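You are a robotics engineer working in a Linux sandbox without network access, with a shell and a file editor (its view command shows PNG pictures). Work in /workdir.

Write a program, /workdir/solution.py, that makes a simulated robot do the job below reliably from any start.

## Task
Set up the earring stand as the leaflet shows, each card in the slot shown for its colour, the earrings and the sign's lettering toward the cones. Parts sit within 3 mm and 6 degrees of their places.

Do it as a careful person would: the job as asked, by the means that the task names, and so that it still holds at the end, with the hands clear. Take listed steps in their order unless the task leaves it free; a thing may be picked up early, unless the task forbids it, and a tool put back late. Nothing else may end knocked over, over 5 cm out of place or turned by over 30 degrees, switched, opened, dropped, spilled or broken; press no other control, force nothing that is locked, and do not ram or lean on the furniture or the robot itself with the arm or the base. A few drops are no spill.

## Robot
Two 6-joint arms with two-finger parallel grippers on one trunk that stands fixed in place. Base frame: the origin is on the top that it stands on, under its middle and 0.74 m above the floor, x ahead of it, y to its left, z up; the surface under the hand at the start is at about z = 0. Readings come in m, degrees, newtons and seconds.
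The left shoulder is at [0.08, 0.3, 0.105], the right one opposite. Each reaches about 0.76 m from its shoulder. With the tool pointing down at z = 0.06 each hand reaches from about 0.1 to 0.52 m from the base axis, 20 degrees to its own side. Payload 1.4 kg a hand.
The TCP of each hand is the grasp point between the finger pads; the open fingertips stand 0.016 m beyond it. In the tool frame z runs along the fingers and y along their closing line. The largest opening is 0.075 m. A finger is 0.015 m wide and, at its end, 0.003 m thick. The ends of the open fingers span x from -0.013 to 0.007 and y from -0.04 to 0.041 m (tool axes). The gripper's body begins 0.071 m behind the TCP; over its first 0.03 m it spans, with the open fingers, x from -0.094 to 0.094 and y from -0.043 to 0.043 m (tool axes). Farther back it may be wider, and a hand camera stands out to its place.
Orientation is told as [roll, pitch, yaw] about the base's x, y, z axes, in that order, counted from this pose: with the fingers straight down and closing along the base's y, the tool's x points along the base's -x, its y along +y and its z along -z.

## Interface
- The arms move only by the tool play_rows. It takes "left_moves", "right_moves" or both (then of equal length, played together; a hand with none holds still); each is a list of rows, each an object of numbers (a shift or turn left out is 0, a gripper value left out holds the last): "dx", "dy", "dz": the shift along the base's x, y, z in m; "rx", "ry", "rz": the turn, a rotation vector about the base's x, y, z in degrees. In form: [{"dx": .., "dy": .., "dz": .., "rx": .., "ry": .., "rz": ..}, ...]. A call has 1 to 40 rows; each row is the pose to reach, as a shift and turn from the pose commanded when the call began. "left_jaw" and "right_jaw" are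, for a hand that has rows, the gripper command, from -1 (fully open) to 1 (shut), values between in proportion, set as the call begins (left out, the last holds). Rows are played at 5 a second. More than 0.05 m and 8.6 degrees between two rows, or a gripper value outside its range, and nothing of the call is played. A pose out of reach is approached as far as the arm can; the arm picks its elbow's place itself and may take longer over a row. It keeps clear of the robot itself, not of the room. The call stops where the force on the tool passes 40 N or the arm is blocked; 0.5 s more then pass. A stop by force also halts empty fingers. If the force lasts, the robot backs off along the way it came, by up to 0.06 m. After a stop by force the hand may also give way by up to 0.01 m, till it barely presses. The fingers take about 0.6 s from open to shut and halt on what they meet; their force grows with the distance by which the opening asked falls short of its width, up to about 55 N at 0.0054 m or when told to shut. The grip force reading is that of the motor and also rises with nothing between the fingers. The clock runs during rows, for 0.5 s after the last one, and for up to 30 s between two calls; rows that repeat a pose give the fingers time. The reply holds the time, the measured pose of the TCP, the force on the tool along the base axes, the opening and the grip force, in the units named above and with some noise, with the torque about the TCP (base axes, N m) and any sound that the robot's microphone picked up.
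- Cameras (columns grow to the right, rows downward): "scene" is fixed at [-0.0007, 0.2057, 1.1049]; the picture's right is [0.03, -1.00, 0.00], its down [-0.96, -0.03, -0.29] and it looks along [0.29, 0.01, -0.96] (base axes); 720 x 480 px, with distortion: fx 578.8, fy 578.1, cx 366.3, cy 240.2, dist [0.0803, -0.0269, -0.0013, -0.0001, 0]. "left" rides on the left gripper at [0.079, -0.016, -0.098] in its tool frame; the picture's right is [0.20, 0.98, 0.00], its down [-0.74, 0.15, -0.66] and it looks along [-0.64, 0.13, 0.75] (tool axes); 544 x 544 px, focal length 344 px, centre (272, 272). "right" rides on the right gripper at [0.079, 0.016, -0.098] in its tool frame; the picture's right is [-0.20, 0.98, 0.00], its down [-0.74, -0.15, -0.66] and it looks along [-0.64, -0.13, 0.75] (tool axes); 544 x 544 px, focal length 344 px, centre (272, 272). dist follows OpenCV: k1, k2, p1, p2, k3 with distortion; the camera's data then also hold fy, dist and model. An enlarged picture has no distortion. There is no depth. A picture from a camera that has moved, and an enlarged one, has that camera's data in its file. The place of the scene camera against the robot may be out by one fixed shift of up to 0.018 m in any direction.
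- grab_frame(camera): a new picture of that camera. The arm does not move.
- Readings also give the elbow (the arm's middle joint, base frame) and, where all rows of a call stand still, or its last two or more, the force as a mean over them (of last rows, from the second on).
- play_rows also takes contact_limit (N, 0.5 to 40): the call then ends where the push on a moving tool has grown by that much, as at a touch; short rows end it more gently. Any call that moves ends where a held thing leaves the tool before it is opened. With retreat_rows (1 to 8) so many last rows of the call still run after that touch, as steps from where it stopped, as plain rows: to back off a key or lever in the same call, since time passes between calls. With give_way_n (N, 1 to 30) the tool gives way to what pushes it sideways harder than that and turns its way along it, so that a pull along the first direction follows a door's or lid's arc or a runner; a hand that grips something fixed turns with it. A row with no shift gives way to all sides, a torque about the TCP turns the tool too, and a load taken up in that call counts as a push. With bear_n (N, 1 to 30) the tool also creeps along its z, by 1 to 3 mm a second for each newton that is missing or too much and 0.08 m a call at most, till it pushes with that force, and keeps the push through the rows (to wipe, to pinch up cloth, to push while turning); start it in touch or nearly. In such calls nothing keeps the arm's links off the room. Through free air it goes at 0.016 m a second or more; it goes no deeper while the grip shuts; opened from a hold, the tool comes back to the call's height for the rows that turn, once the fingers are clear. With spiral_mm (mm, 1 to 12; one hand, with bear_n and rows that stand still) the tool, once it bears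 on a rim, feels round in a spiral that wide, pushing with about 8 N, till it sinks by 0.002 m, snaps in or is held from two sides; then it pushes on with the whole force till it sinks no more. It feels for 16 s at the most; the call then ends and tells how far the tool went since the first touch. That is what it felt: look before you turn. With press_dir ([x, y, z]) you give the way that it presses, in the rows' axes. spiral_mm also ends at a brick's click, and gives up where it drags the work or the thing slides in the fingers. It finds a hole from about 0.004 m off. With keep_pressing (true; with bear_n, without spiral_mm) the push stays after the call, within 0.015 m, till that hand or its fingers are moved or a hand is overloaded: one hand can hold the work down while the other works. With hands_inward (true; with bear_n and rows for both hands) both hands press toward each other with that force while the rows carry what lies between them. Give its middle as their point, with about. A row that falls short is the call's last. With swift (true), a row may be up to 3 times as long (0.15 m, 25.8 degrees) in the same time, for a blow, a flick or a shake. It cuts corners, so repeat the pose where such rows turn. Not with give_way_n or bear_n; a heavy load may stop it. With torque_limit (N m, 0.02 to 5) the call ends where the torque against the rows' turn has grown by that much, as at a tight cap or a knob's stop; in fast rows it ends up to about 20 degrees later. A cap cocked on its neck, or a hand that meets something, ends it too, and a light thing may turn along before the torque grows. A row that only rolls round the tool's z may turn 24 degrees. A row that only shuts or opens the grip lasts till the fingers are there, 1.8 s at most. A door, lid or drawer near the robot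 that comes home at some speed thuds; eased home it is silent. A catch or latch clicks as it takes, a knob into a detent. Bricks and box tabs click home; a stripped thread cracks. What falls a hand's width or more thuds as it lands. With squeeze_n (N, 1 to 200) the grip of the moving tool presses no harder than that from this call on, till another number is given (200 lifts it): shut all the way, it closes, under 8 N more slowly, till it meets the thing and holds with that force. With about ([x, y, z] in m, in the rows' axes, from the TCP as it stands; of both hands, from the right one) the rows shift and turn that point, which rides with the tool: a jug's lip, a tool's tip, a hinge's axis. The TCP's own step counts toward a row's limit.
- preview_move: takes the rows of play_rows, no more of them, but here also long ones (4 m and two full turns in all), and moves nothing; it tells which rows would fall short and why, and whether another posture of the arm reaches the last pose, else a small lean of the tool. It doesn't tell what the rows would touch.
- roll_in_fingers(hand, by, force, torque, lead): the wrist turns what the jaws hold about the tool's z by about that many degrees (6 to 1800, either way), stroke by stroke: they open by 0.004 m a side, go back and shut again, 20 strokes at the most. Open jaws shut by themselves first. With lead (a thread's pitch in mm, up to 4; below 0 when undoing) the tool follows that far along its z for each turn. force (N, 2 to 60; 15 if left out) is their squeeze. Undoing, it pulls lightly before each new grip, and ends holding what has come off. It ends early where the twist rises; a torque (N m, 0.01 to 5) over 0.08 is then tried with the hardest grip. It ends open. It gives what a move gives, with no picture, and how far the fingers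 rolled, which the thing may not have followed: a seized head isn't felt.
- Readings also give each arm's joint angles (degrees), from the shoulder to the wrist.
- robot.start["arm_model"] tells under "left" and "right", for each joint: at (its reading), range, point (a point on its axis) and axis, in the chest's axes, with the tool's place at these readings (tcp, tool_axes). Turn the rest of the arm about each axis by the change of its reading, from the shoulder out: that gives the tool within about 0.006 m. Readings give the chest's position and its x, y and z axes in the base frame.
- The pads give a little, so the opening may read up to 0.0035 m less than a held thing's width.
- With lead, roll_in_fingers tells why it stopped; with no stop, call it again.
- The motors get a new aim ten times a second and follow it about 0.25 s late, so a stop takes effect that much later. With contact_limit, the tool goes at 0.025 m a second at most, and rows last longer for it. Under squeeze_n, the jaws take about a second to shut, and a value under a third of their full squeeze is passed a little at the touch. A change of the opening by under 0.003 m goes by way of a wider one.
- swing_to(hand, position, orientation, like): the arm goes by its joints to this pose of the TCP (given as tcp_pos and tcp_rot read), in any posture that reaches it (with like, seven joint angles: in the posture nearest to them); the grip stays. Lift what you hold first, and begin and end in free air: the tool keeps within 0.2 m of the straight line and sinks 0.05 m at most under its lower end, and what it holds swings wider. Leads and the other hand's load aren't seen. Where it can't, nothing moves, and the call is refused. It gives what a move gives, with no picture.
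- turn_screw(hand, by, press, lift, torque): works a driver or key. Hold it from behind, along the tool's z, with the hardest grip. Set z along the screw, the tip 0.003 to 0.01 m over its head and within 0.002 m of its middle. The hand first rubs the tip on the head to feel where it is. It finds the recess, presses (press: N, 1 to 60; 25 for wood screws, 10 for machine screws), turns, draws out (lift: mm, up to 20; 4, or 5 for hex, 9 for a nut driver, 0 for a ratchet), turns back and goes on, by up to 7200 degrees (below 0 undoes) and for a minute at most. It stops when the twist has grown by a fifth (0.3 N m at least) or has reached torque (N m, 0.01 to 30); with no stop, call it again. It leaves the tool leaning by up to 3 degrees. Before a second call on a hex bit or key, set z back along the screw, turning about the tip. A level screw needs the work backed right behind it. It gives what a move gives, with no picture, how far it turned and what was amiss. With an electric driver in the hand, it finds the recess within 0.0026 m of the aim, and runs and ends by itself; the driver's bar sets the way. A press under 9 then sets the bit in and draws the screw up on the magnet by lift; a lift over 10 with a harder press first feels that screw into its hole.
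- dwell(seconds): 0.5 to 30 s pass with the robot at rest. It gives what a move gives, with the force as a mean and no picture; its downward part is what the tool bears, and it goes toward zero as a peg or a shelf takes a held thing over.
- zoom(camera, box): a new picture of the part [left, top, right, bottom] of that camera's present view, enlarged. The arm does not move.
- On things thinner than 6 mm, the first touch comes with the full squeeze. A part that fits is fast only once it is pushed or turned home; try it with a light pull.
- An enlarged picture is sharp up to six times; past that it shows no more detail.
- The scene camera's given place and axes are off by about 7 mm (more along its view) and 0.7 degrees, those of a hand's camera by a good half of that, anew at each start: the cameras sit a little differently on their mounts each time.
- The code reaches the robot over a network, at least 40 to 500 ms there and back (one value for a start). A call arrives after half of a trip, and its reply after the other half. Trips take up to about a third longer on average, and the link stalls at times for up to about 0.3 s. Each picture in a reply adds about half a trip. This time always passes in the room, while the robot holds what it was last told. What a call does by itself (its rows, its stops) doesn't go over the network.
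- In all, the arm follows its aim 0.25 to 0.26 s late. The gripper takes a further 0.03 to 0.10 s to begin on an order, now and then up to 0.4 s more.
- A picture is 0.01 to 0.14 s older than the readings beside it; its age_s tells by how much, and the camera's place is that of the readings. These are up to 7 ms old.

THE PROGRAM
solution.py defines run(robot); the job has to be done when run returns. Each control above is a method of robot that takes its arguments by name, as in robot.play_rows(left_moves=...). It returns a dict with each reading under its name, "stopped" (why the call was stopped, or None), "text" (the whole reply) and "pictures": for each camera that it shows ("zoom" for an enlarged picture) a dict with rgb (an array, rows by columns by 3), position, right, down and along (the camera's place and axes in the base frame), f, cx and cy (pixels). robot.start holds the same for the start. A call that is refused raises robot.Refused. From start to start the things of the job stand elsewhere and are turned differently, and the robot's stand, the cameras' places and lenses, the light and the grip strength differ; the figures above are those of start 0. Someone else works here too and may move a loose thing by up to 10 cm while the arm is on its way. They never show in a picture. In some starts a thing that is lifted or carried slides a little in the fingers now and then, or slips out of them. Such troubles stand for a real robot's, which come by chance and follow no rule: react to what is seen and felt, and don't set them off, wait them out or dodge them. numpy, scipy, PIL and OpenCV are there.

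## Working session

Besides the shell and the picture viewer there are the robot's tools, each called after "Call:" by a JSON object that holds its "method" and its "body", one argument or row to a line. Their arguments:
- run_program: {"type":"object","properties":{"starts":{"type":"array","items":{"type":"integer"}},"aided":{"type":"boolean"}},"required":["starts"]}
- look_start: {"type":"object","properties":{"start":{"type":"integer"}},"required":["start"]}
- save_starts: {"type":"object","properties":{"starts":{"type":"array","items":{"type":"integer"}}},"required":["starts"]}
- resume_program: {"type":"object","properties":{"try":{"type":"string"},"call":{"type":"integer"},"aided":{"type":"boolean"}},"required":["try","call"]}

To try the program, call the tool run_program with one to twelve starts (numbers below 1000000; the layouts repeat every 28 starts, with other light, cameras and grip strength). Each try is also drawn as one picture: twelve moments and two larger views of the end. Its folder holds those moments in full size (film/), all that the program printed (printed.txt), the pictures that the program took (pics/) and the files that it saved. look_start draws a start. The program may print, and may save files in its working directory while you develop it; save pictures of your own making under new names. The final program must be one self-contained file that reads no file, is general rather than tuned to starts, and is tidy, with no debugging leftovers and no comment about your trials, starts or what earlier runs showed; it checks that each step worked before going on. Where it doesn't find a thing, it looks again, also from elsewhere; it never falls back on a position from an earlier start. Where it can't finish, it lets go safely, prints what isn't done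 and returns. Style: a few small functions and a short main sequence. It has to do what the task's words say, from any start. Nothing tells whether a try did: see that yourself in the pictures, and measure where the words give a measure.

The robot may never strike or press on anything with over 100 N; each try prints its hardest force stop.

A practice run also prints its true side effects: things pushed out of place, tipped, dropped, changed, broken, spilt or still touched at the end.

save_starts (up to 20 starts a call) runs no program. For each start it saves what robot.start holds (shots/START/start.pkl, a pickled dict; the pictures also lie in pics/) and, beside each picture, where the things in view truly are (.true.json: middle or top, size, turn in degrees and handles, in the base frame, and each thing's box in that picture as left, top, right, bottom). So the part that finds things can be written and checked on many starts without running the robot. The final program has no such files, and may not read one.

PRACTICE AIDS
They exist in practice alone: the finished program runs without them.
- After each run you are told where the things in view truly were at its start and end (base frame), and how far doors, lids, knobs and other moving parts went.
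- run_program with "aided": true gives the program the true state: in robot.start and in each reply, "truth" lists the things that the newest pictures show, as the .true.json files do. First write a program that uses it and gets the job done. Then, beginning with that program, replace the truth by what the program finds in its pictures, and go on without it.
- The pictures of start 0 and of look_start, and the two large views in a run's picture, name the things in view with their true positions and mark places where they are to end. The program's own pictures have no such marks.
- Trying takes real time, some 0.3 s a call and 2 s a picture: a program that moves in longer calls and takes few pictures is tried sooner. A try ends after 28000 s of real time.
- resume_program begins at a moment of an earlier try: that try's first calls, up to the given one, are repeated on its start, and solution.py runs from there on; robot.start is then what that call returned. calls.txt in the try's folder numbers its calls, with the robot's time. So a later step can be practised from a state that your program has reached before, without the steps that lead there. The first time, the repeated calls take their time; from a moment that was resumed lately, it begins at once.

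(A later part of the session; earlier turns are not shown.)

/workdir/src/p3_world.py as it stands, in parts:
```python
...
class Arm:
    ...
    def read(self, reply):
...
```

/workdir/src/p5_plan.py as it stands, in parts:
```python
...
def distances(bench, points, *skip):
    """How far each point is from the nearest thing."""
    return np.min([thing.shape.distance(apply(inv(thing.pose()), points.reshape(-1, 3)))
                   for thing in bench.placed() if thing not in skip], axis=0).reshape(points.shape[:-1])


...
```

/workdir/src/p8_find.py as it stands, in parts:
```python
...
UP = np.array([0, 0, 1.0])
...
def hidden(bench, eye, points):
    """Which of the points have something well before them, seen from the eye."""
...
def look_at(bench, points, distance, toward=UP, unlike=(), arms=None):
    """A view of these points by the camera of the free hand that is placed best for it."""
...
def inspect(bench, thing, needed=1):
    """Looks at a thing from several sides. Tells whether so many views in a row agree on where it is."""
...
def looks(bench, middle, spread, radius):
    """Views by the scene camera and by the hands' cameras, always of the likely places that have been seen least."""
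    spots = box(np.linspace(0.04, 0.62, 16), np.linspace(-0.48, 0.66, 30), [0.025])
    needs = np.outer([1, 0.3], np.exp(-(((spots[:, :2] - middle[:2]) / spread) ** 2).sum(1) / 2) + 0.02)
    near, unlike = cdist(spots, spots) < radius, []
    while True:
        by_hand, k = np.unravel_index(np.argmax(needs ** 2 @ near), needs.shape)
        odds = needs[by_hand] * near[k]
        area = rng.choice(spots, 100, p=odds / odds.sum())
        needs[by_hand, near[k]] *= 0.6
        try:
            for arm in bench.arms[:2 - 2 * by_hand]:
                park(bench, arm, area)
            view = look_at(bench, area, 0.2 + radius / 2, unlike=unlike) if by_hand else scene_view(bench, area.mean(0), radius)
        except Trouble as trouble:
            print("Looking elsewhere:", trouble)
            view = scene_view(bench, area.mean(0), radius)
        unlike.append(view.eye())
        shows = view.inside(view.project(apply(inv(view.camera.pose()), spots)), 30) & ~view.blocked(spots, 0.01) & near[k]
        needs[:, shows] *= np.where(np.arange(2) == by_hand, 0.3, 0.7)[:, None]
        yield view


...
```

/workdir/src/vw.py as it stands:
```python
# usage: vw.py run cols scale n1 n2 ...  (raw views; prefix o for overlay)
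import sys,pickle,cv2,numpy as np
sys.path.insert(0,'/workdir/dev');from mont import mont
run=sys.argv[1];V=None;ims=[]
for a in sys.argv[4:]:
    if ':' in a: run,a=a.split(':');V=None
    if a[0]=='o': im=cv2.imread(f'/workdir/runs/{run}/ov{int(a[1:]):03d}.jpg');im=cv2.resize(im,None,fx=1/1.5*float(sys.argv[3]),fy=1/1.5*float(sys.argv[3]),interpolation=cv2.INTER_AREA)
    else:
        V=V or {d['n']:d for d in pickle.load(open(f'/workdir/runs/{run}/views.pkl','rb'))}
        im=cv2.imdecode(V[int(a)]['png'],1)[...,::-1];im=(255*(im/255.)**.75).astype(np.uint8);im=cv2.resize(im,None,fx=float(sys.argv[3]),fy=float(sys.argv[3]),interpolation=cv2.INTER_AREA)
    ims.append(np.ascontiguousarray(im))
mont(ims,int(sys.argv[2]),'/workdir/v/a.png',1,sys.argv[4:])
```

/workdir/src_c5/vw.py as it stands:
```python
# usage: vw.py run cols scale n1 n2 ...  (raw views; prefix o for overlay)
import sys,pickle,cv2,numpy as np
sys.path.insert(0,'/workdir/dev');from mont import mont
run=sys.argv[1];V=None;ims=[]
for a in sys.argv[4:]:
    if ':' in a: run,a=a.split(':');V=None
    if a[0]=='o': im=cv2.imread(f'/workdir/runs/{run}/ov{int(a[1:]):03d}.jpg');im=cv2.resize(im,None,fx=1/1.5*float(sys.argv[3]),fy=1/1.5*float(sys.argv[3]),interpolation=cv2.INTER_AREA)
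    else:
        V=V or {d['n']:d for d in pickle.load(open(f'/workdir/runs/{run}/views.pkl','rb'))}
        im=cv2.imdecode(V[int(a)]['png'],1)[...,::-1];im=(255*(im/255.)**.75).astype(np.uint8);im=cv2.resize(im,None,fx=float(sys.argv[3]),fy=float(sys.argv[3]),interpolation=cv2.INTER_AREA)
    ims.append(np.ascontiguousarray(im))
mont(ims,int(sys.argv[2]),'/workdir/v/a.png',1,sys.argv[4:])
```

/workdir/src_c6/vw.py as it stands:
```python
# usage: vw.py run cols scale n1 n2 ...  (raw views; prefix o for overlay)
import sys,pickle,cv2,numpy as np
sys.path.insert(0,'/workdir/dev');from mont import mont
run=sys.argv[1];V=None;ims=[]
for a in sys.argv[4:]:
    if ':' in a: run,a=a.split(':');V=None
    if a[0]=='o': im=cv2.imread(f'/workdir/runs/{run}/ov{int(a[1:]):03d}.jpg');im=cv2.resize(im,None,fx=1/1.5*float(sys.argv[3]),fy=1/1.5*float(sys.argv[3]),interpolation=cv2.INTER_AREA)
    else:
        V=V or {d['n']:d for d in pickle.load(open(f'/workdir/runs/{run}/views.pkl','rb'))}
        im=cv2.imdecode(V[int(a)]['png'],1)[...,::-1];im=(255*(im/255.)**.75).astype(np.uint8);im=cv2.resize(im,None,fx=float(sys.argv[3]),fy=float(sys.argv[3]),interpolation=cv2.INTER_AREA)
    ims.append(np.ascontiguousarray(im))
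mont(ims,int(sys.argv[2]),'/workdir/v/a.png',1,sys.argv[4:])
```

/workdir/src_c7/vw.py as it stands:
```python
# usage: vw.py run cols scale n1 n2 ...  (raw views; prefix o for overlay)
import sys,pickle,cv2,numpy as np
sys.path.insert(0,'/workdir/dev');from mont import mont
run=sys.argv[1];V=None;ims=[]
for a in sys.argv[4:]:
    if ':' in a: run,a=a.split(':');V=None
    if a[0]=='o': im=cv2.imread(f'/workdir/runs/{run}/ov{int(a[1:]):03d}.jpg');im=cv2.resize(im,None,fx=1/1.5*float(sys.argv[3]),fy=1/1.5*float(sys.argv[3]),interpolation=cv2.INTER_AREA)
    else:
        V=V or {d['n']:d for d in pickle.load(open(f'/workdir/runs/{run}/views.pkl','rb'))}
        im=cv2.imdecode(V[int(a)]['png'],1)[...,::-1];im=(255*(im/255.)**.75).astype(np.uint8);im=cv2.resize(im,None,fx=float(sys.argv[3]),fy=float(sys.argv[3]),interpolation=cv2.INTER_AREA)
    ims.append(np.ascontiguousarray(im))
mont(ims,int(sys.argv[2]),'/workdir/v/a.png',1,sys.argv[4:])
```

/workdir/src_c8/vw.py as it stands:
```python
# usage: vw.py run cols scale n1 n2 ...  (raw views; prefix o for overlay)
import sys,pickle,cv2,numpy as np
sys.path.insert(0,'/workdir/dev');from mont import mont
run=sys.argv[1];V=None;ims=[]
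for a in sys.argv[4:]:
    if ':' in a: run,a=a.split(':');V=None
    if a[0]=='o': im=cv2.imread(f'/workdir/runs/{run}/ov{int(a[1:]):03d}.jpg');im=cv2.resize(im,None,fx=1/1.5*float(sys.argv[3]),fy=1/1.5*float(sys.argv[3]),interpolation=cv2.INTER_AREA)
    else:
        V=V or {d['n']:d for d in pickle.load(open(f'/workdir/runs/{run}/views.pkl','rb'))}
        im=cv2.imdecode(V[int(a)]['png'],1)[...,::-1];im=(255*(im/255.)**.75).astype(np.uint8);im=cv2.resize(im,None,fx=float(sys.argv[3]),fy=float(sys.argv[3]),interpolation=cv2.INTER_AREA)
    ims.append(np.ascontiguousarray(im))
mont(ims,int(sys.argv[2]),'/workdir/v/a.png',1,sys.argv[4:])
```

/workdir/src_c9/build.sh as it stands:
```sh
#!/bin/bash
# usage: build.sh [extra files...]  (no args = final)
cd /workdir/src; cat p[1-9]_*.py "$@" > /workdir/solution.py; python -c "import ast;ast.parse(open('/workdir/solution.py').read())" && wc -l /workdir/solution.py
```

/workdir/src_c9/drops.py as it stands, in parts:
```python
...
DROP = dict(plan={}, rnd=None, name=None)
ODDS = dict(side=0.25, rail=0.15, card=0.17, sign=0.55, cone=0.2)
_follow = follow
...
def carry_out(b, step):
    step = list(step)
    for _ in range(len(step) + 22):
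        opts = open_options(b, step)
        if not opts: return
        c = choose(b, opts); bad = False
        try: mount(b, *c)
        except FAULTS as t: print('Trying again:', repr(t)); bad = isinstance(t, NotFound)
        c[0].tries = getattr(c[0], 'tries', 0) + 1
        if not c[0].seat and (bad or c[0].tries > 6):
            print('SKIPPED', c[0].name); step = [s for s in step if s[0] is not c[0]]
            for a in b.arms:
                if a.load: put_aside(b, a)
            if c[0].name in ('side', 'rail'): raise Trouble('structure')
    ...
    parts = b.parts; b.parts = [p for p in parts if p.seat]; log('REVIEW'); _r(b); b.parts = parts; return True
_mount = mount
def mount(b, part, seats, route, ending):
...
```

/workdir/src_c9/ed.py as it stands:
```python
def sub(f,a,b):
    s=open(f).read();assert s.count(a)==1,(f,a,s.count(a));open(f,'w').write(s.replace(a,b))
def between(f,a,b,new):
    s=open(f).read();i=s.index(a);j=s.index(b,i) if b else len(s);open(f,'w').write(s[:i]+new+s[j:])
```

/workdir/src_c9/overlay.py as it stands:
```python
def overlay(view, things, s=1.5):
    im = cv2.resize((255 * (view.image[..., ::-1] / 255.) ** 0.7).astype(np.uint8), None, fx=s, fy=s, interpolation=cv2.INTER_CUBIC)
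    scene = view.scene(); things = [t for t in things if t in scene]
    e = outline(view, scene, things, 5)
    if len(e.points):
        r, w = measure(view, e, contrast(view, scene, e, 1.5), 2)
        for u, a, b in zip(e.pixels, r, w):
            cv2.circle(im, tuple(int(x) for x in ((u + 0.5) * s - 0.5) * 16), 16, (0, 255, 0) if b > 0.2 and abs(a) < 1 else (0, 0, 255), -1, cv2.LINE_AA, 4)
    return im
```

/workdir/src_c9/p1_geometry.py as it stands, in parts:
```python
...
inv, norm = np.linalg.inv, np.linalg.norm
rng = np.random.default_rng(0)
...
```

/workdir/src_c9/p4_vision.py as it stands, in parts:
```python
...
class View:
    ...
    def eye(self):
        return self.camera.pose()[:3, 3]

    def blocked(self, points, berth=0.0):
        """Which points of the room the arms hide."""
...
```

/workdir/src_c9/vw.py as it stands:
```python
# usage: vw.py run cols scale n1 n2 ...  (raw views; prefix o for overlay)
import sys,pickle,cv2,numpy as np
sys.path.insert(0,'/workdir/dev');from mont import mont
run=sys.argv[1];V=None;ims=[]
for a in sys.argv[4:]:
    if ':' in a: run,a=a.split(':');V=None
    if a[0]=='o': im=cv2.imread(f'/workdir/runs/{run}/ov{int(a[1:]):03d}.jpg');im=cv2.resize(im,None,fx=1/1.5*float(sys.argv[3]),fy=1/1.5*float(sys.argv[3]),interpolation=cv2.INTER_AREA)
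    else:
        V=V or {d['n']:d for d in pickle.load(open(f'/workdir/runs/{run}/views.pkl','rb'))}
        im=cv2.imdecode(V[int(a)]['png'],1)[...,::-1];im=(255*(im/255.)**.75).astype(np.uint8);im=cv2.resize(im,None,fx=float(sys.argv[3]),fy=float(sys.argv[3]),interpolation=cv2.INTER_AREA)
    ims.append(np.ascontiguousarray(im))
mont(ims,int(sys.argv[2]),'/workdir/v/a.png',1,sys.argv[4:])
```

```bash
cd /workdir/src; cat > /tmp/e.py <<'E'
exec(open('ed.py').read())
sub('p8_find.py',"""            view = look_at(bench, area, 0.2 + radius / 2, unlike=unlike) if by_hand""","""            toward = UP + rng.normal(size=3) * [1, 1, 0] * min(1, len(unlike) / 8)
            view = look_at(bench, area, 0.2 + radius / 2, toward / norm(toward), unlike) if by_hand""")
sub('p8_find.py',"""~view.blocked(spots, 0.01) & near[k]
""","""~view.blocked(spots, 0.01) & near[k]
        shows &= ~hidden(bench, view.eye(), spots) | (distances(bench, spots) < 0)
""")
sub('drops.py',"ODDS = dict(side=0.25, rail=0.15, card=0.17, sign=0.55, cone=0.2)","ODDS = dict(side=0.12, rail=0.08, card=0.3, sign=0.35, cone=0.15)")
sub('drops.py',"c[0].tries > 6","c[0].tries > 8")
between('drops.py','_mount = mount',None,'')
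E
python /tmp/e.py; sed -n '/^def looks/,/^def search/p' p8_find.py | grep -n "toward" ; ./build.sh overlay.py debug.py drops.py
```

```text
14:            toward = UP + rng.normal(size=3) * [1, 1, 0] * min(1, len(unlike) / 8)
15:            view = look_at(bench, area, 0.2 + radius / 2, toward / norm(toward), unlike) if by_hand else scene_view(bench, area.mean(0), radius)
2328 /workdir/solution.py
```

Call:
{"method": "run_program", "body": {
  "starts": [135,136,137,138,139,140,143,145,147,149,151,153],
  "aided": true
}}

```text
start 135: the program ran to its end; ended at 2022 s after 765 calls; force stops 0; side effects: none; picture: runs/023_start135/film.png
truly, at the start (base frame, m): slate plinth middle [0.337, 0.138, 0.018], turned 146.0 degrees; stepped side middle [0.448, 0.541, 0.112], turned 1.0 degrees; slotted rail middle [0.326, 0.481, 0.022], turned -98.0 degrees; ring cone middle [0.58, -0.17, 0.027], turned -167.0 degrees; stepped side middle [0.45, 0.397, 0.112], turned 1.0 degrees; slotted rail middle [0.229, 0.495, 0.022], turned -99.0 degrees; ring cone middle [0.46, -0.328, 0.027], turned 150.0 degrees; red display card middle [0.408, -0.188, 0.044], turned -90.0 degrees; white display card middle [0.328, -0.244, 0.044], turned -90.0 degrees; green display card middle [0.408, -0.076, 0.044], turned -90.0 degrees; pink display card middle [0.328, -0.132, 0.044], turned -90.0 degrees; yellow display card middle [0.328, -0.188, 0.044], turned -90.0 degrees; blue display card middle [0.408, -0.244, 0.044], turned -90.0 degrees; orange display card middle [0.328, -0.076, 0.044], turned -90.0 degrees; black display card middle [0.408, -0.132, 0.044], turned -90.0 degrees; earring sign middle [0.379, 0.465, 0.033], turned -89.0 degrees
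truly, at the end (base frame, m): slate plinth middle [0.337, 0.138, 0.018], turned 146.0 degrees; stepped side middle [0.424, 0.052, 0.107], turned 146.0 degrees; slotted rail middle [0.319, 0.111, 0.11], turned 146.0 degrees; ring cone middle [0.42, 0.161, 0.049], turned -43.0 degrees; stepped side middle [0.225, 0.187, 0.107], turned 146.0 degrees; slotted rail middle [0.346, 0.15, 0.06], turned 146.0 degrees; ring cone middle [0.328, 0.224, 0.049], turned 68.0 degrees; red display card middle [0.418, 0.106, 0.093], turned 145.0 degrees; white display card middle [0.372, 0.14, 0.093], turned 146.0 degrees; green display card middle [0.327, 0.171, 0.093], turned 146.0 degrees; pink display card middle [0.28, 0.202, 0.093], turned 146.0 degrees; yellow display card middle [0.393, 0.069, 0.143], turned 146.0 degrees; blue display card middle [0.343, 0.096, 0.143], turned 146.0 degrees; orange display card middle [0.299, 0.13, 0.143], turned 146.0 degrees; black display card middle [0.253, 0.164, 0.143], turned 146.0 degrees; earring sign middle [0.298, 0.079, 0.203], turned 146.0 degrees
Trying again: test drop
Trying again: the right arm was stopped: stopped in row 23 (right hand): the held thing left the tool; the commanded pose is now the measured one
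Trying again: test drop
Trying again: the cone isn't where it was
Trying again: the plinth isn't where it was
The stand is set up.

start 136: the program ran to its end; ended at 1300 s after 554 calls; force stops 0; side effects: none; picture: runs/023_start136/film.png
truly, at the start (base frame, m): slate plinth middle [0.291, 0.247, 0.018], turned -91.0 degrees; stepped side middle [0.459, 0.641, 0.112], turned -1.0 degrees; slotted rail middle [0.063, 0.493, 0.013], turned 114.0 degrees; ring cone middle [0.225, -0.011, 0.036], turned 54.0 degrees; stepped side middle [0.456, 0.497, 0.112], turned -1.0 degrees; slotted rail middle [0.251, 0.571, 0.022], turned -91.0 degrees; ring cone middle [0.276, -0.026, 0.036], turned -110.0 degrees; red display card middle [0.417, -0.094, 0.044], turned -93.0 degrees; white display card middle [0.334, -0.146, 0.044], turned -93.0 degrees; green display card middle [0.423, 0.018, 0.044], turned -93.0 degrees; pink display card middle [0.34, -0.034, 0.044], turned -93.0 degrees; yellow display card middle [0.337, -0.09, 0.044], turned -93.0 degrees; blue display card middle [0.414, -0.15, 0.044], turned -93.0 degrees; orange display card middle [0.343, 0.022, 0.044], turned -93.0 degrees; black display card middle [0.42, -0.038, 0.044], turned -93.0 degrees; earring sign middle [0.387, 0.567, 0.033], turned -91.0 degrees
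truly, at the end (base frame, m): slate plinth middle [0.291, 0.247, 0.018], turned -91.0 degrees; stepped side middle [0.31, 0.126, 0.107], turned -91.0 degrees; slotted rail middle [0.275, 0.248, 0.06], turned 88.0 degrees; ring cone middle [0.227, 0.304, 0.049], turned -173.0 degrees; stepped side middle [0.317, 0.366, 0.107], turned -91.0 degrees; slotted rail middle [0.324, 0.247, 0.11], turned 89.0 degrees; ring cone middle [0.223, 0.193, 0.049], turned -132.0 degrees; red display card middle [0.271, 0.331, 0.092], turned -92.0 degrees; white display card middle [0.269, 0.276, 0.093], turned -92.0 degrees; green display card middle [0.27, 0.219, 0.093], turned -92.0 degrees; pink display card middle [0.268, 0.164, 0.093], turned -92.0 degrees; yellow display card middle [0.32, 0.33, 0.143], turned -91.0 degrees; blue display card middle [0.319, 0.274, 0.143], turned -91.0 degrees; orange display card middle [0.318, 0.219, 0.143], turned -91.0 degrees; black display card middle [0.316, 0.163, 0.143], turned -91.0 degrees; earring sign middle [0.362, 0.245, 0.203], turned -92.0 degrees
Trying again: test drop
Trying again: test drop
The stand is set up.

start 137: the program ran to its end; ended at 953 s after 426 calls; force stops 0; side effects: none; picture: runs/023_start137/film.png
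truly, at the start (base frame, m): slate plinth middle [0.348, 0.078, 0.018], turned 172.0 degrees; stepped side middle [0.447, 0.43, 0.112], turned 0.0 degrees; slotted rail middle [0.56, 0.427, 0.013], turned -89.0 degrees; ring cone middle [0.421, -0.09, 0.027], turned 35.0 degrees; stepped side middle [0.447, 0.286, 0.112], turned 0.0 degrees; slotted rail middle [0.315, 0.43, 0.022], turned 75.0 degrees; ring cone middle [0.215, -0.143, 0.036], turned 163.0 degrees; red display card middle [0.408, -0.288, 0.044], turned -90.0 degrees; white display card middle [0.328, -0.344, 0.044], turned -90.0 degrees; green display card middle [0.408, -0.176, 0.044], turned -90.0 degrees; pink display card middle [0.328, -0.232, 0.044], turned -90.0 degrees; yellow display card middle [0.328, -0.288, 0.044], turned -90.0 degrees; blue display card middle [0.408, -0.344, 0.044], turned -90.0 degrees; orange display card middle [0.328, -0.176, 0.044], turned -90.0 degrees; black display card middle [0.408, -0.232, 0.044], turned -90.0 degrees; earring sign middle [0.377, 0.355, 0.033], turned -90.0 degrees
truly, at the end (base frame, m): slate plinth middle [0.348, 0.078, 0.018], turned 172.0 degrees; stepped side middle [0.226, 0.072, 0.107], turned 172.0 degrees; slotted rail middle [0.35, 0.093, 0.06], turned 172.0 degrees; ring cone middle [0.303, 0.151, 0.049], turned -76.0 degrees; stepped side middle [0.463, 0.038, 0.107], turned 172.0 degrees; slotted rail middle [0.344, 0.045, 0.11], turned -8.0 degrees; ring cone middle [0.413, 0.136, 0.049], turned 50.0 degrees; red display card middle [0.433, 0.087, 0.092], turned 172.0 degrees; white display card middle [0.379, 0.095, 0.092], turned 172.0 degrees; green display card middle [0.322, 0.103, 0.092], turned 172.0 degrees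; pink display card middle [0.266, 0.106, 0.093], turned 172.0 degrees; yellow display card middle [0.428, 0.038, 0.143], turned 172.0 degrees; blue display card middle [0.372, 0.042, 0.143], turned 172.0 degrees; orange display card middle [0.316, 0.05, 0.143], turned 172.0 degrees; black display card middle [0.262, 0.063, 0.143], turned 172.0 degrees; earring sign middle [0.338, 0.007, 0.203], turned 172.0 degrees
The stand is set up.

start 138: the program ran to its end; ended at 2062 s after 719 calls; force stops 0; side effects: none; picture: runs/023_start138/film.png
truly, at the start (base frame, m): slate plinth middle [0.262, 0.116, 0.018], turned -18.0 degrees; stepped side middle [0.447, 0.534, 0.112], turned 0.0 degrees; slotted rail middle [0.538, 0.547, 0.013], turned 86.0 degrees; ring cone middle [0.273, -0.161, 0.036], turned -127.0 degrees; stepped side middle [0.448, 0.39, 0.112], turned 0.0 degrees; slotted rail middle [0.28, 0.402, 0.022], turned -79.0 degrees; ring cone middle [0.284, -0.235, 0.036], turned 16.0 degrees; red display card middle [0.408, -0.188, 0.044], turned -90.0 degrees; white display card middle [0.328, -0.244, 0.044], turned -90.0 degrees; green display card middle [0.408, -0.076, 0.044], turned -90.0 degrees; pink display card middle [0.328, -0.132, 0.044], turned -90.0 degrees; yellow display card middle [0.328, -0.188, 0.044], turned -90.0 degrees; blue display card middle [0.408, -0.244, 0.044], turned -90.0 degrees; orange display card middle [0.328, -0.076, 0.044], turned -90.0 degrees; black display card middle [0.408, -0.132, 0.044], turned -90.0 degrees; earring sign middle [0.378, 0.459, 0.033], turned -90.0 degrees
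truly, at the end (base frame, m): slate plinth middle [0.262, 0.116, 0.018], turned -18.0 degrees; stepped side middle [0.155, 0.175, 0.107], turned -18.0 degrees; slotted rail middle [0.257, 0.102, 0.06], turned -18.0 degrees; ring cone middle [0.295, 0.036, 0.049], turned 77.0 degrees; stepped side middle [0.383, 0.1, 0.107], turned -18.0 degrees; slotted rail middle [0.273, 0.147, 0.11], turned 162.0 degrees; ring cone middle [0.188, 0.071, 0.049], turned -158.0 degrees; red display card middle [0.175, 0.122, 0.092], turned -18.0 degrees; white display card middle [0.228, 0.104, 0.092], turned -18.0 degrees; green display card middle [0.281, 0.087, 0.092], turned -18.0 degrees; pink display card middle [0.335, 0.07, 0.093], turned -18.0 degrees; yellow display card middle [0.193, 0.173, 0.143], turned -18.0 degrees; blue display card middle [0.244, 0.15, 0.143], turned -18.0 degrees; orange display card middle [0.298, 0.132, 0.143], turned -18.0 degrees; black display card middle [0.351, 0.114, 0.143], turned -18.0 degrees; earring sign middle [0.285, 0.183, 0.203], turned -18.0 degrees
Trying again: test drop
Trying again: test drop
Trying again: test drop
Trying again: the black card isn't where it was
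Trying again: the black card isn't where it was
Trying again: no free way was found
Trying again: the hand didn't get to the black card
Trying again: the cone isn't where it was
The stand is set up.

start 139: the program ran to its end; ended at 971 s after 312 calls; force stops 0; side effects: show yellow is still touched; picture: runs/023_start139/film.png
truly, at the start (base frame, m): slate plinth middle [0.298, 0.23, 0.018], turned -92.0 degrees; stepped side middle [0.394, 0.682, 0.112], turned 16.0 degrees; slotted rail middle [0.281, 0.572, 0.022], turned -74.0 degrees; ring cone middle [0.248, -0.161, 0.036], turned -177.0 degrees; stepped side middle [0.433, 0.543, 0.112], turned 16.0 degrees; slotted rail middle [0.124, 0.543, 0.019], turned 43.0 degrees; ring cone middle [0.134, -0.146, 0.027], turned -53.0 degrees; red display card middle [0.408, -0.088, 0.044], turned -90.0 degrees; white display card middle [0.328, -0.144, 0.044], turned -90.0 degrees; green display card middle [0.408, 0.024, 0.044], turned -90.0 degrees; pink display card middle [0.328, -0.032, 0.044], turned -90.0 degrees; yellow display card middle [0.328, -0.088, 0.044], turned -90.0 degrees; blue display card middle [0.408, -0.144, 0.044], turned -90.0 degrees; orange display card middle [0.328, 0.024, 0.044], turned -90.0 degrees; black display card middle [0.408, -0.032, 0.044], turned -90.0 degrees; earring sign middle [0.347, 0.59, 0.033], turned -74.0 degrees
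truly, at the end (base frame, m): slate plinth middle [0.298, 0.23, 0.018], turned -92.0 degrees; stepped side middle [0.324, 0.349, 0.107], turned -92.0 degrees; slotted rail middle [0.33, 0.228, 0.11], turned -92.0 degrees; ring cone middle [0.248, -0.161, 0.036], turned -177.0 degrees; stepped side middle [0.316, 0.109, 0.107], turned -92.0 degrees; slotted rail middle [0.282, 0.231, 0.06], turned -92.0 degrees; ring cone middle [0.134, -0.146, 0.027], turned -53.0 degrees; white display card middle [0.328, -0.144, 0.044], turned -90.0 degrees; yellow display card middle [0.065, 0.079, 0.772], turned -46.0 degrees; blue display card middle [0.438, 0.229, 0.005], turned -17.0 degrees; orange display card middle [0.323, 0.2, 0.143], turned -92.0 degrees; black display card middle [0.321, 0.145, 0.143], turned -92.0 degrees; earring sign middle [0.348, 0.592, 0.033], turned -74.0 degrees; purple display cloth middle [0.386, -0.501, 0.016]; card board middle [0.339, -0.06, 0.012], turned -90.0 degrees; yellow dusting cloth middle [0.163, -0.562, 0.021]
Trying again: test drop
Trying again: the rail isn't where it was
Trying again: test drop
Trying again: test drop
Trying again: the goal is out of reach
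Trying again: Trouble('the goal is out of reach')
Trying again: the goal is out of reach
Trying again: Trouble('the goal is out of reach')
Trying again: no free way was found
Trying again: Trouble('the goal is out of reach')
Trying again: the goal is out of reach
Trying again: Trouble('the goal is out of reach')
Trying again: no free way was found
Trying again: Trouble('the goal is out of reach')
Trying again: the goal is out of reach
Trying again: Trouble('the goal is out of reach')
Trying again: the goal is out of reach
Trying again: Trouble('the goal is out of reach')
SKIPPED yellow card
Giving up: the goal is out of reach
Not done: cone, cone, sign, yellow card, blue card, red card, white card, green card, pink card

start 140: the program ran to its end; ended at 2380 s after 738 calls; force stops 0; side effects: none; picture: runs/023_start140/film.png
truly, at the start (base frame, m): slate plinth middle [0.305, 0.239, 0.018], turned -94.0 degrees; stepped side middle [0.454, 0.626, 0.112], turned 0.0 degrees; slotted rail middle [0.116, 0.53, 0.013], turned -80.0 degrees; ring cone middle [0.363, -0.127, 0.036], turned -8.0 degrees; stepped side middle [0.455, 0.482, 0.112], turned 0.0 degrees; slotted rail middle [0.308, 0.551, 0.022], turned 110.0 degrees; ring cone middle [0.409, -0.238, 0.027], turned -119.0 degrees; red display card middle [0.408, -0.088, 0.044], turned -90.0 degrees; white display card middle [0.328, -0.144, 0.044], turned -90.0 degrees; green display card middle [0.408, 0.024, 0.044], turned -90.0 degrees; pink display card middle [0.328, -0.032, 0.044], turned -90.0 degrees; yellow display card middle [0.328, -0.088, 0.044], turned -90.0 degrees; blue display card middle [0.408, -0.144, 0.044], turned -90.0 degrees; orange display card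 middle [0.328, 0.024, 0.044], turned -90.0 degrees; black display card middle [0.408, -0.032, 0.044], turned -90.0 degrees; earring sign middle [0.385, 0.551, 0.033], turned -90.0 degrees
truly, at the end (base frame, m): slate plinth middle [0.305, 0.239, 0.018], turned -94.0 degrees; stepped side middle [0.319, 0.118, 0.107], turned -94.0 degrees; slotted rail middle [0.291, 0.241, 0.06], turned 86.0 degrees; ring cone middle [0.244, 0.301, 0.049], turned -3.0 degrees; stepped side middle [0.338, 0.357, 0.107], turned -94.0 degrees; slotted rail middle [0.338, 0.237, 0.11], turned -94.0 degrees; ring cone middle [0.236, 0.189, 0.049], turned -110.0 degrees; red display card middle [0.291, 0.326, 0.092], turned -94.0 degrees; white display card middle [0.286, 0.27, 0.093], turned -94.0 degrees; green display card middle [0.282, 0.214, 0.092], turned -94.0 degrees; pink display card middle [0.152, 0.434, 0.005], turned -55.0 degrees; yellow display card middle [0.344, 0.321, 0.143], turned -94.0 degrees; blue display card middle [0.324, 0.204, 0.025], turned -95.0 degrees; orange display card middle [0.331, 0.209, 0.143], turned -94.0 degrees; black display card middle [0.325, 0.154, 0.143], turned -94.0 degrees; earring sign middle [0.377, 0.235, 0.203], turned -94.0 degrees
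Trying again: the rail isn't where it was
Trying again: test drop
Trying again: the blue card can't be reached
Trying again: the blue card can't be reached
Trying again: no way to its place was found for the blue card
Trying again: the blue card can't be reached
Trying again: no way to its place was found for the blue card
Trying again: the blue card can't be reached
Trying again: the blue card can't be reached
Trying again: the blue card can't be reached
SKIPPED blue card
Trying again: test drop
Trying again: test drop
Trying again: the hand missed the pink card
Trying again: the hand missed the pink card
Trying again: the hand missed the pink card
Trying again: the left arm was stopped: stopped in row 7 (left hand): the held thing left the tool; the commanded pose is now the measured one
Trying again: the hand missed the pink card
Trying again: the hand missed the pink card
SKIPPED pink card
Trying again: test drop
Trying again: no way to its place was found for the cone
Not done: blue card, pink card

start 143: the program ran to its end; ended at 1963 s after 775 calls; force stops 0; side effects: none; picture: runs/023_start143/film.png
truly, at the start (base frame, m): slate plinth middle [0.338, 0.247, 0.018], turned 12.0 degrees; stepped side middle [0.45, 0.62, 0.112], turned 0.0 degrees; slotted rail middle [0.327, 0.574, 0.022], turned -93.0 degrees; ring cone middle [0.277, -0.271, 0.011], turned -79.0 degrees; stepped side middle [0.45, 0.476, 0.112], turned 0.0 degrees; slotted rail middle [0.159, 0.469, 0.019], turned -3.0 degrees; ring cone middle [0.393, -0.218, 0.027], turned -144.0 degrees; red display card middle [0.408, -0.088, 0.044], turned -90.0 degrees; white display card middle [0.328, -0.144, 0.044], turned -90.0 degrees; green display card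 middle [0.408, 0.024, 0.044], turned -90.0 degrees; pink display card middle [0.328, -0.032, 0.044], turned -90.0 degrees; yellow display card middle [0.328, -0.088, 0.044], turned -90.0 degrees; blue display card middle [0.408, -0.144, 0.044], turned -90.0 degrees; orange display card middle [0.328, 0.024, 0.044], turned -90.0 degrees; black display card middle [0.408, -0.032, 0.044], turned -90.0 degrees; earring sign middle [0.38, 0.545, 0.033], turned -90.0 degrees
truly, at the end (base frame, m): slate plinth middle [0.338, 0.247, 0.018], turned 12.0 degrees; stepped side middle [0.451, 0.295, 0.107], turned 12.0 degrees; slotted rail middle [0.331, 0.279, 0.11], turned -168.0 degrees; ring cone middle [0.407, 0.194, 0.049], turned 2.0 degrees; stepped side middle [0.216, 0.244, 0.107], turned 12.0 degrees; slotted rail middle [0.342, 0.233, 0.06], turned 12.0 degrees; ring cone middle [0.297, 0.171, 0.049], turned -134.0 degrees; red display card middle [0.26, 0.209, 0.092], turned 12.0 degrees; white display card middle [0.316, 0.222, 0.093], turned 12.0 degrees; green display card middle [0.37, 0.234, 0.093], turned 12.0 degrees; pink display card middle [0.425, 0.244, 0.092], turned 12.0 degrees; yellow display card middle [0.248, 0.26, 0.143], turned 12.0 degrees; blue display card middle [0.304, 0.272, 0.143], turned 12.0 degrees; orange display card middle [0.358, 0.284, 0.143], turned 12.0 degrees; black display card middle [0.415, 0.29, 0.143], turned 12.0 degrees; earring sign middle [0.323, 0.316, 0.203], turned 12.0 degrees
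Trying again: the rail doesn't sit in its place
Trying again: the rail didn't go in
Trying again: test drop
Trying again: test drop
Trying again: test drop
Trying again: the pink card isn't where it was
Trying again: test drop
Trying again: test drop
Trying again: the goal is blocked
Trying again: test drop
The stand is set up.

start 145: the program ran to its end; ended at 2023 s after 805 calls; force stops 0; side effects: none; picture: runs/023_start145/film.png
truly, at the start (base frame, m): slate plinth middle [0.266, 0.14, 0.018], turned 6.0 degrees; stepped side middle [0.445, 0.527, 0.112], turned -4.0 degrees; slotted rail middle [0.412, 0.573, 0.022], turned -91.0 degrees; ring cone middle [0.467, 0.121, 0.027], turned -112.0 degrees; stepped side middle [0.436, 0.383, 0.112], turned -4.0 degrees; slotted rail middle [0.182, 0.512, 0.013], turned -95.0 degrees; ring cone middle [0.458, -0.335, 0.027], turned 166.0 degrees; red display card middle [0.408, -0.188, 0.044], turned -90.0 degrees; white display card middle [0.328, -0.244, 0.044], turned -90.0 degrees; green display card middle [0.408, -0.076, 0.044], turned -90.0 degrees; pink display card middle [0.328, -0.132, 0.044], turned -90.0 degrees; yellow display card middle [0.328, -0.188, 0.044], turned -90.0 degrees; blue display card middle [0.408, -0.244, 0.044], turned -90.0 degrees; orange display card middle [0.328, -0.076, 0.044], turned -90.0 degrees; black display card middle [0.408, -0.132, 0.044], turned -90.0 degrees; earring sign middle [0.37, 0.456, 0.033], turned -94.0 degrees
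truly, at the end (base frame, m): slate plinth middle [0.266, 0.14, 0.018], turned 6.0 degrees; stepped side middle [0.382, 0.177, 0.107], turned 6.0 degrees; slotted rail middle [0.262, 0.174, 0.11], turned -174.0 degrees; ring cone middle [0.328, 0.081, 0.049], turned -63.0 degrees; stepped side middle [0.144, 0.15, 0.107], turned 6.0 degrees; slotted rail middle [0.267, 0.126, 0.06], turned -174.0 degrees; ring cone middle [0.217, 0.069, 0.049], turned -163.0 degrees; red display card middle [0.184, 0.11, 0.092], turned 6.0 degrees; white display card middle [0.239, 0.116, 0.092], turned 6.0 degrees; green display card middle [0.295, 0.123, 0.092], turned 6.0 degrees; pink display card middle [0.352, 0.129, 0.092], turned 6.0 degrees; yellow display card middle [0.18, 0.158, 0.143], turned 6.0 degrees; blue display card middle [0.235, 0.164, 0.143], turned 6.0 degrees; orange display card middle [0.29, 0.171, 0.143], turned 6.0 degrees; black display card middle [0.347, 0.176, 0.143], turned 6.0 degrees; earring sign middle [0.258, 0.211, 0.203], turned 6.0 degrees
Trying again: the plinth isn't where it was
Trying again: test drop
Trying again: test drop
Trying again: it can't be told which way round the green card is
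Trying again: Trouble('the right arm was stopped: stopped in row 23 (right hand): the held thing left the tool; the commanded pose is now the measured one')
Trying again: no way to its place was found for the green card
Trying again: the hand missed the green card
Trying again: the hand missed the green card
Trying again: test drop
The stand is set up.

start 147: the program ran to its end; ended at 1620 s after 664 calls; force stops 0; side effects: none; picture: runs/023_start147/film.png
truly, at the start (base frame, m): slate plinth middle [0.234, 0.039, 0.018], turned -150.0 degrees; stepped side middle [0.447, 0.43, 0.112], turned 0.0 degrees; slotted rail middle [0.309, 0.355, 0.022], turned -90.0 degrees; ring cone middle [0.37, -0.371, 0.036], turned 52.0 degrees; stepped side middle [0.447, 0.286, 0.112], turned 0.0 degrees; slotted rail middle [0.192, 0.387, 0.02], turned -108.0 degrees; ring cone middle [0.471, 0.042, 0.027], turned 145.0 degrees; red display card middle [0.408, -0.288, 0.044], turned -90.0 degrees; white display card middle [0.328, -0.344, 0.044], turned -90.0 degrees; green display card middle [0.408, -0.176, 0.044], turned -90.0 degrees; pink display card middle [0.328, -0.232, 0.044], turned -90.0 degrees; yellow display card middle [0.328, -0.288, 0.044], turned -90.0 degrees; blue display card middle [0.408, -0.344, 0.044], turned -90.0 degrees; orange display card middle [0.328, -0.176, 0.044], turned -90.0 degrees; black display card middle [0.408, -0.232, 0.044], turned -90.0 degrees; earring sign middle [0.377, 0.355, 0.033], turned -90.0 degrees
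truly, at the end (base frame, m): slate plinth middle [0.234, 0.039, 0.018], turned -150.0 degrees; stepped side middle [0.35, 0.078, 0.107], turned -150.0 degrees; slotted rail middle [0.251, 0.01, 0.11], turned 30.0 degrees; ring cone middle [0.153, 0.069, 0.049], turned 132.0 degrees; stepped side middle [0.142, -0.041, 0.107], turned -150.0 degrees; slotted rail middle [0.227, 0.051, 0.06], turned -150.0 degrees; ring cone middle [0.251, 0.124, 0.049], turned 114.0 degrees; red display card middle [0.297, 0.099, 0.092], turned -150.0 degrees; white display card middle [0.248, 0.071, 0.092], turned -150.0 degrees; green display card middle [0.198, 0.042, 0.092], turned -150.0 degrees; pink display card middle [0.154, 0.01, 0.093], turned -150.0 degrees; yellow display card middle [0.32, 0.057, 0.143], turned -150.0 degrees; blue display card middle [0.272, 0.028, 0.143], turned -150.0 degrees; orange display card middle [0.224, 0.002, 0.143], turned -150.0 degrees; black display card middle [0.175, -0.028, 0.143], turned -150.0 degrees; earring sign middle [0.269, -0.023, 0.203], turned -150.0 degrees
Trying again: the left arm was stopped: stopped in row 23 (left hand): the held thing left the tool; the commanded pose is now the measured one
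Trying again: test drop
Trying again: test drop
Trying again: test drop
Trying again: the red card didn't go in
Trying again: no way to its place was found for the white card
The stand is set up.

start 149: the program ran to its end; ended at 4551 s after 1777 calls; force stops 0; side effects: none; picture: runs/023_start149/film.png
truly, at the start (base frame, m): slate plinth middle [0.294, 0.043, 0.018], turned -92.0 degrees; stepped side middle [0.447, 0.43, 0.112], turned 0.0 degrees; slotted rail middle [0.309, 0.355, 0.022], turned -90.0 degrees; ring cone middle [0.155, -0.084, 0.027], turned 11.0 degrees; stepped side middle [0.447, 0.286, 0.112], turned 0.0 degrees; slotted rail middle [0.192, 0.347, 0.019], turned 79.0 degrees; ring cone middle [0.461, -0.146, 0.036], turned 123.0 degrees; red display card middle [0.408, -0.288, 0.044], turned -90.0 degrees; white display card middle [0.328, -0.344, 0.044], turned -90.0 degrees; green display card middle [0.408, -0.176, 0.044], turned -90.0 degrees; pink display card middle [0.328, -0.232, 0.044], turned -90.0 degrees; yellow display card middle [0.328, -0.288, 0.044], turned -90.0 degrees; blue display card middle [0.408, -0.344, 0.044], turned -90.0 degrees; orange display card middle [0.328, -0.176, 0.044], turned -90.0 degrees; black display card middle [0.408, -0.232, 0.044], turned -90.0 degrees; earring sign middle [0.377, 0.355, 0.033], turned -90.0 degrees
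truly, at the end (base frame, m): slate plinth middle [0.294, 0.043, 0.018], turned -92.0 degrees; stepped side middle [0.312, -0.078, 0.107], turned -92.0 degrees; slotted rail middle [0.28, 0.062, 0.053], turned -93.0 degrees; ring cone middle [0.23, 0.101, 0.049], turned -56.0 degrees; stepped side middle [0.322, 0.162, 0.107], turned -92.0 degrees; slotted rail middle [0.327, 0.042, 0.11], turned 88.0 degrees; ring cone middle [0.226, -0.01, 0.049], turned -31.0 degrees; red display card middle [0.455, 0.535, 0.009], turned 156.0 degrees; white display card middle [0.143, -0.479, 0.003], turned 175.0 degrees; green display card middle [0.271, 0.024, 0.087], turned -94.0 degrees; pink display card middle [0.269, -0.032, 0.08], turned -94.0 degrees; yellow display card middle [0.323, 0.125, 0.143], turned -92.0 degrees; blue display card middle [0.321, 0.069, 0.143], turned -92.0 degrees; orange display card middle [0.319, 0.014, 0.143], turned -92.0 degrees; black display card middle [0.317, -0.042, 0.143], turned -92.0 degrees; earring sign middle [0.365, 0.04, 0.203], turned -92.0 degrees
Trying again: test drop
Trying again: the goal is blocked
Trying again: the goal is blocked
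Trying again: the rail isn't where it was
Trying again: the red card didn't go in
Trying again: the red card didn't go in
Trying again: the red card didn't go in
Trying again: the red card didn't go in
Trying again: the red card didn't go in
Trying again: the red card didn't go in
Trying again: the red card didn't go in
Trying again: the red card didn't go in
Trying again: the red card didn't go in
SKIPPED red card
Trying again: the white card didn't go in
Trying again: the white card didn't go in
Trying again: the white card didn't go in
Trying again: the white card didn't go in
Trying again: the white card didn't go in
Trying again: the white card didn't go in
Trying again: the white card doesn't sit in its place
Trying again: the pink card doesn't sit in its place
Trying again: the pink card doesn't sit in its place
Trying again: the pink card doesn't sit in its place
Trying again: the goal is blocked
Trying again: the white card didn't go in
Trying again: the white card didn't go in
SKIPPED white card
Trying again: the pink card doesn't sit in its place
Trying again: the pink card doesn't sit in its place
Trying again: the pink card doesn't sit in its place
Trying again: test drop
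Trying again: no way to its place was found for the cone
Trying again: the left arm was stopped: out of reach
Trying again: the left arm was stopped: out of reach
Not done: red card, white card, pink card

start 151: the program ran to its end; ended at 2629 s after 974 calls; force stops 0; side effects: none; picture: runs/023_start151/film.png
truly, at the start (base frame, m): slate plinth middle [0.29, 0.198, 0.018], turned -162.0 degrees; stepped side middle [0.412, 0.57, 0.112], turned -3.0 degrees; slotted rail middle [0.294, 0.615, 0.022], turned -95.0 degrees; ring cone middle [0.287, -0.284, 0.027], turned 88.0 degrees; stepped side middle [0.404, 0.427, 0.112], turned -3.0 degrees; slotted rail middle [0.046, 0.517, 0.013], turned -104.0 degrees; ring cone middle [0.173, 0.0, 0.036], turned 70.0 degrees; red display card middle [0.358, -0.138, 0.044], turned -90.0 degrees; white display card middle [0.278, -0.194, 0.044], turned -90.0 degrees; green display card middle [0.358, -0.026, 0.044], turned -90.0 degrees; pink display card middle [0.278, -0.082, 0.044], turned -90.0 degrees; yellow display card middle [0.278, -0.138, 0.044], turned -90.0 degrees; blue display card middle [0.358, -0.194, 0.044], turned -90.0 degrees; orange display card middle [0.278, -0.026, 0.044], turned -90.0 degrees; black display card middle [0.358, -0.082, 0.044], turned -90.0 degrees; earring sign middle [0.338, 0.499, 0.033], turned -93.0 degrees
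truly, at the end (base frame, m): slate plinth middle [0.29, 0.198, 0.018], turned -162.0 degrees; stepped side middle [0.182, 0.139, 0.107], turned -162.0 degrees; slotted rail middle [0.3, 0.166, 0.11], turned -162.0 degrees; ring cone middle [0.173, -0.306, 0.027], turned 94.0 degrees; stepped side middle [0.411, 0.212, 0.107], turned -162.0 degrees; slotted rail middle [0.285, 0.212, 0.06], turned -162.0 degrees; ring cone middle [0.216, 0.243, 0.049], turned -163.0 degrees; white display card middle [0.309, 0.226, 0.093], turned -162.0 degrees; green display card middle [0.257, 0.209, 0.093], turned -162.0 degrees; pink display card middle [0.203, 0.193, 0.093], turned -162.0 degrees; yellow display card middle [0.378, 0.198, 0.143], turned -162.0 degrees; blue display card middle [0.325, 0.181, 0.143], turned -162.0 degrees; orange display card middle [0.271, 0.164, 0.143], turned -162.0 degrees; black display card middle [0.218, 0.147, 0.143], turned -162.0 degrees; earring sign middle [0.311, 0.13, 0.203], turned -162.0 degrees; card board middle [0.291, -0.11, 0.012], turned -91.0 degrees
Trying again: test drop
Trying again: test drop
Trying again: test drop
Trying again: test drop
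Trying again: it can't be told which way round the blue card is
Trying again: no place to look from was found
Trying again: it can't be told which way round the orange card is
Trying again: no way to its place was found for the yellow card
Trying again: it can't be told which way round the yellow card is
Trying again: no place to look from was found
Trying again: test drop
Trying again: test drop
Trying again: the hand missed the pink card
Trying again: the hand missed the pink card
Trying again: the hand missed the pink card
Trying again: the hand missed the pink card
Trying again: the right arm was stopped: out of reach
The stand is set up.

start 153: the program ran to its end; ended at 413 s after 97 calls; force stops 0; side effects: none; picture: runs/023_start153/film.png
truly, at the start (base frame, m): slate plinth middle [0.304, 0.24, 0.018], turned -90.0 degrees; stepped side middle [0.451, 0.635, 0.112], turned 1.0 degrees; slotted rail middle [0.607, 0.607, 0.013], turned 82.0 degrees; ring cone middle [0.137, 0.17, 0.027], turned 31.0 degrees; stepped side middle [0.454, 0.491, 0.112], turned 1.0 degrees; slotted rail middle [0.154, 0.462, 0.019], turned -160.0 degrees; ring cone middle [0.438, 0.101, 0.027], turned 31.0 degrees; red display card middle [0.408, -0.088, 0.044], turned -90.0 degrees; white display card middle [0.328, -0.144, 0.044], turned -90.0 degrees; green display card middle [0.408, 0.024, 0.044], turned -90.0 degrees; pink display card middle [0.328, -0.032, 0.044], turned -90.0 degrees; yellow display card middle [0.328, -0.088, 0.044], turned -90.0 degrees; blue display card middle [0.408, -0.144, 0.044], turned -90.0 degrees; orange display card middle [0.328, 0.024, 0.044], turned -90.0 degrees; black display card middle [0.408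, -0.032, 0.044], turned -90.0 degrees; earring sign middle [0.383, 0.559, 0.033], turned -89.0 degrees
truly, at the end (base frame, m): slate plinth middle [0.304, 0.24, 0.018], turned -90.0 degrees; stepped side middle [0.451, 0.635, 0.112], turned 1.0 degrees; slotted rail middle [0.607, 0.607, 0.013], turned 82.0 degrees; ring cone middle [0.137, 0.17, 0.027], turned 31.0 degrees; stepped side middle [0.454, 0.491, 0.112], turned 1.0 degrees; slotted rail middle [0.154, 0.462, 0.019], turned -160.0 degrees; ring cone middle [0.438, 0.101, 0.027], turned 31.0 degrees; white display card middle [0.328, -0.144, 0.044], turned -90.0 degrees; green display card middle [0.408, 0.024, 0.044], turned -90.0 degrees; pink display card middle [0.328, -0.032, 0.044], turned -90.0 degrees; blue display card middle [0.408, -0.144, 0.044], turned -90.0 degrees; orange display card middle [0.328, 0.024, 0.044], turned -90.0 degrees; earring sign middle [0.383, 0.559, 0.033], turned -89.0 degrees; purple display cloth middle [0.386, -0.501, 0.016]; earring stand leaflet middle [0.596, 0.213, 0.133], turned -88.0 degrees; rail board middle [0.345, 0.558, 0.014], turned -89.0 degrees
Giving up: not found: part board
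Not done: side, side, rail, rail, cone, cone, sign, yellow card, blue card, orange card, black card, red card, white card, green card, pink card
```

```bash
cd /workdir/src; grep -E "ov[0-9]+|spotted .|fit" ../runs/023_start153/log.txt | sed -e 's/  */ /g' -e 's/^\[[0-9|]*\]//' | cut -c1-150 | head -40 | tr '\n' ';' ; python vw.py 023_start153 3 0.7 o1 o2 o3 o4 o5 o6
```

```text
 ov1 scene ; fit plinth 0.52; fit part board 0.47; fit card board 0.65; spotted card board [389. 587.1 12.9] yaw -92 up 1.00; ov2 left *card36 ; fit card board 0.33; ov3 scene ; fit plinth 0.58; fit part board 0.69; fit card board 0.62; spotted part board [376.1 587. 14.9] yaw -88 up 1.00 card board [366. -43.7 12.9] yaw -90 up 1.00; ov4 left *part64 ; fit part board 0.62; spotted part board [385.7 567.9 14.9] yaw -88 up 1.00; ov5 right *card99 ; ov6 left *part45 ; fit part board 0.54; ov7 scene card86 ; fit plinth 0.65; fit part board 0.40; spotted plinth [322.7 242.1 19.4] yaw -90 up 1.00; ov8 left *plin45 card34 ; fit plinth 0.31; ov9 right card99 ; fit plinth 0.94; fit part board 0.74; spotted plinth [320.6 238.4 19.4] yaw -91 up 1.00 part board [364.5 555.1 14.8] yaw -89 up 1.00; ov10 right *plin99 card100 part89 ; ov11 left *part63 ; fit part board 0.36; ov12 scene plin75 card91 ; fit part board 0.31; ov13 scene plin80 card91 ; fit part board 0.43; ov14 scene plin79 card95 ; fit part board 0.35; ov15 left card21 ; fit part board 0.10; ov16 scene plin79 card92 ;
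```

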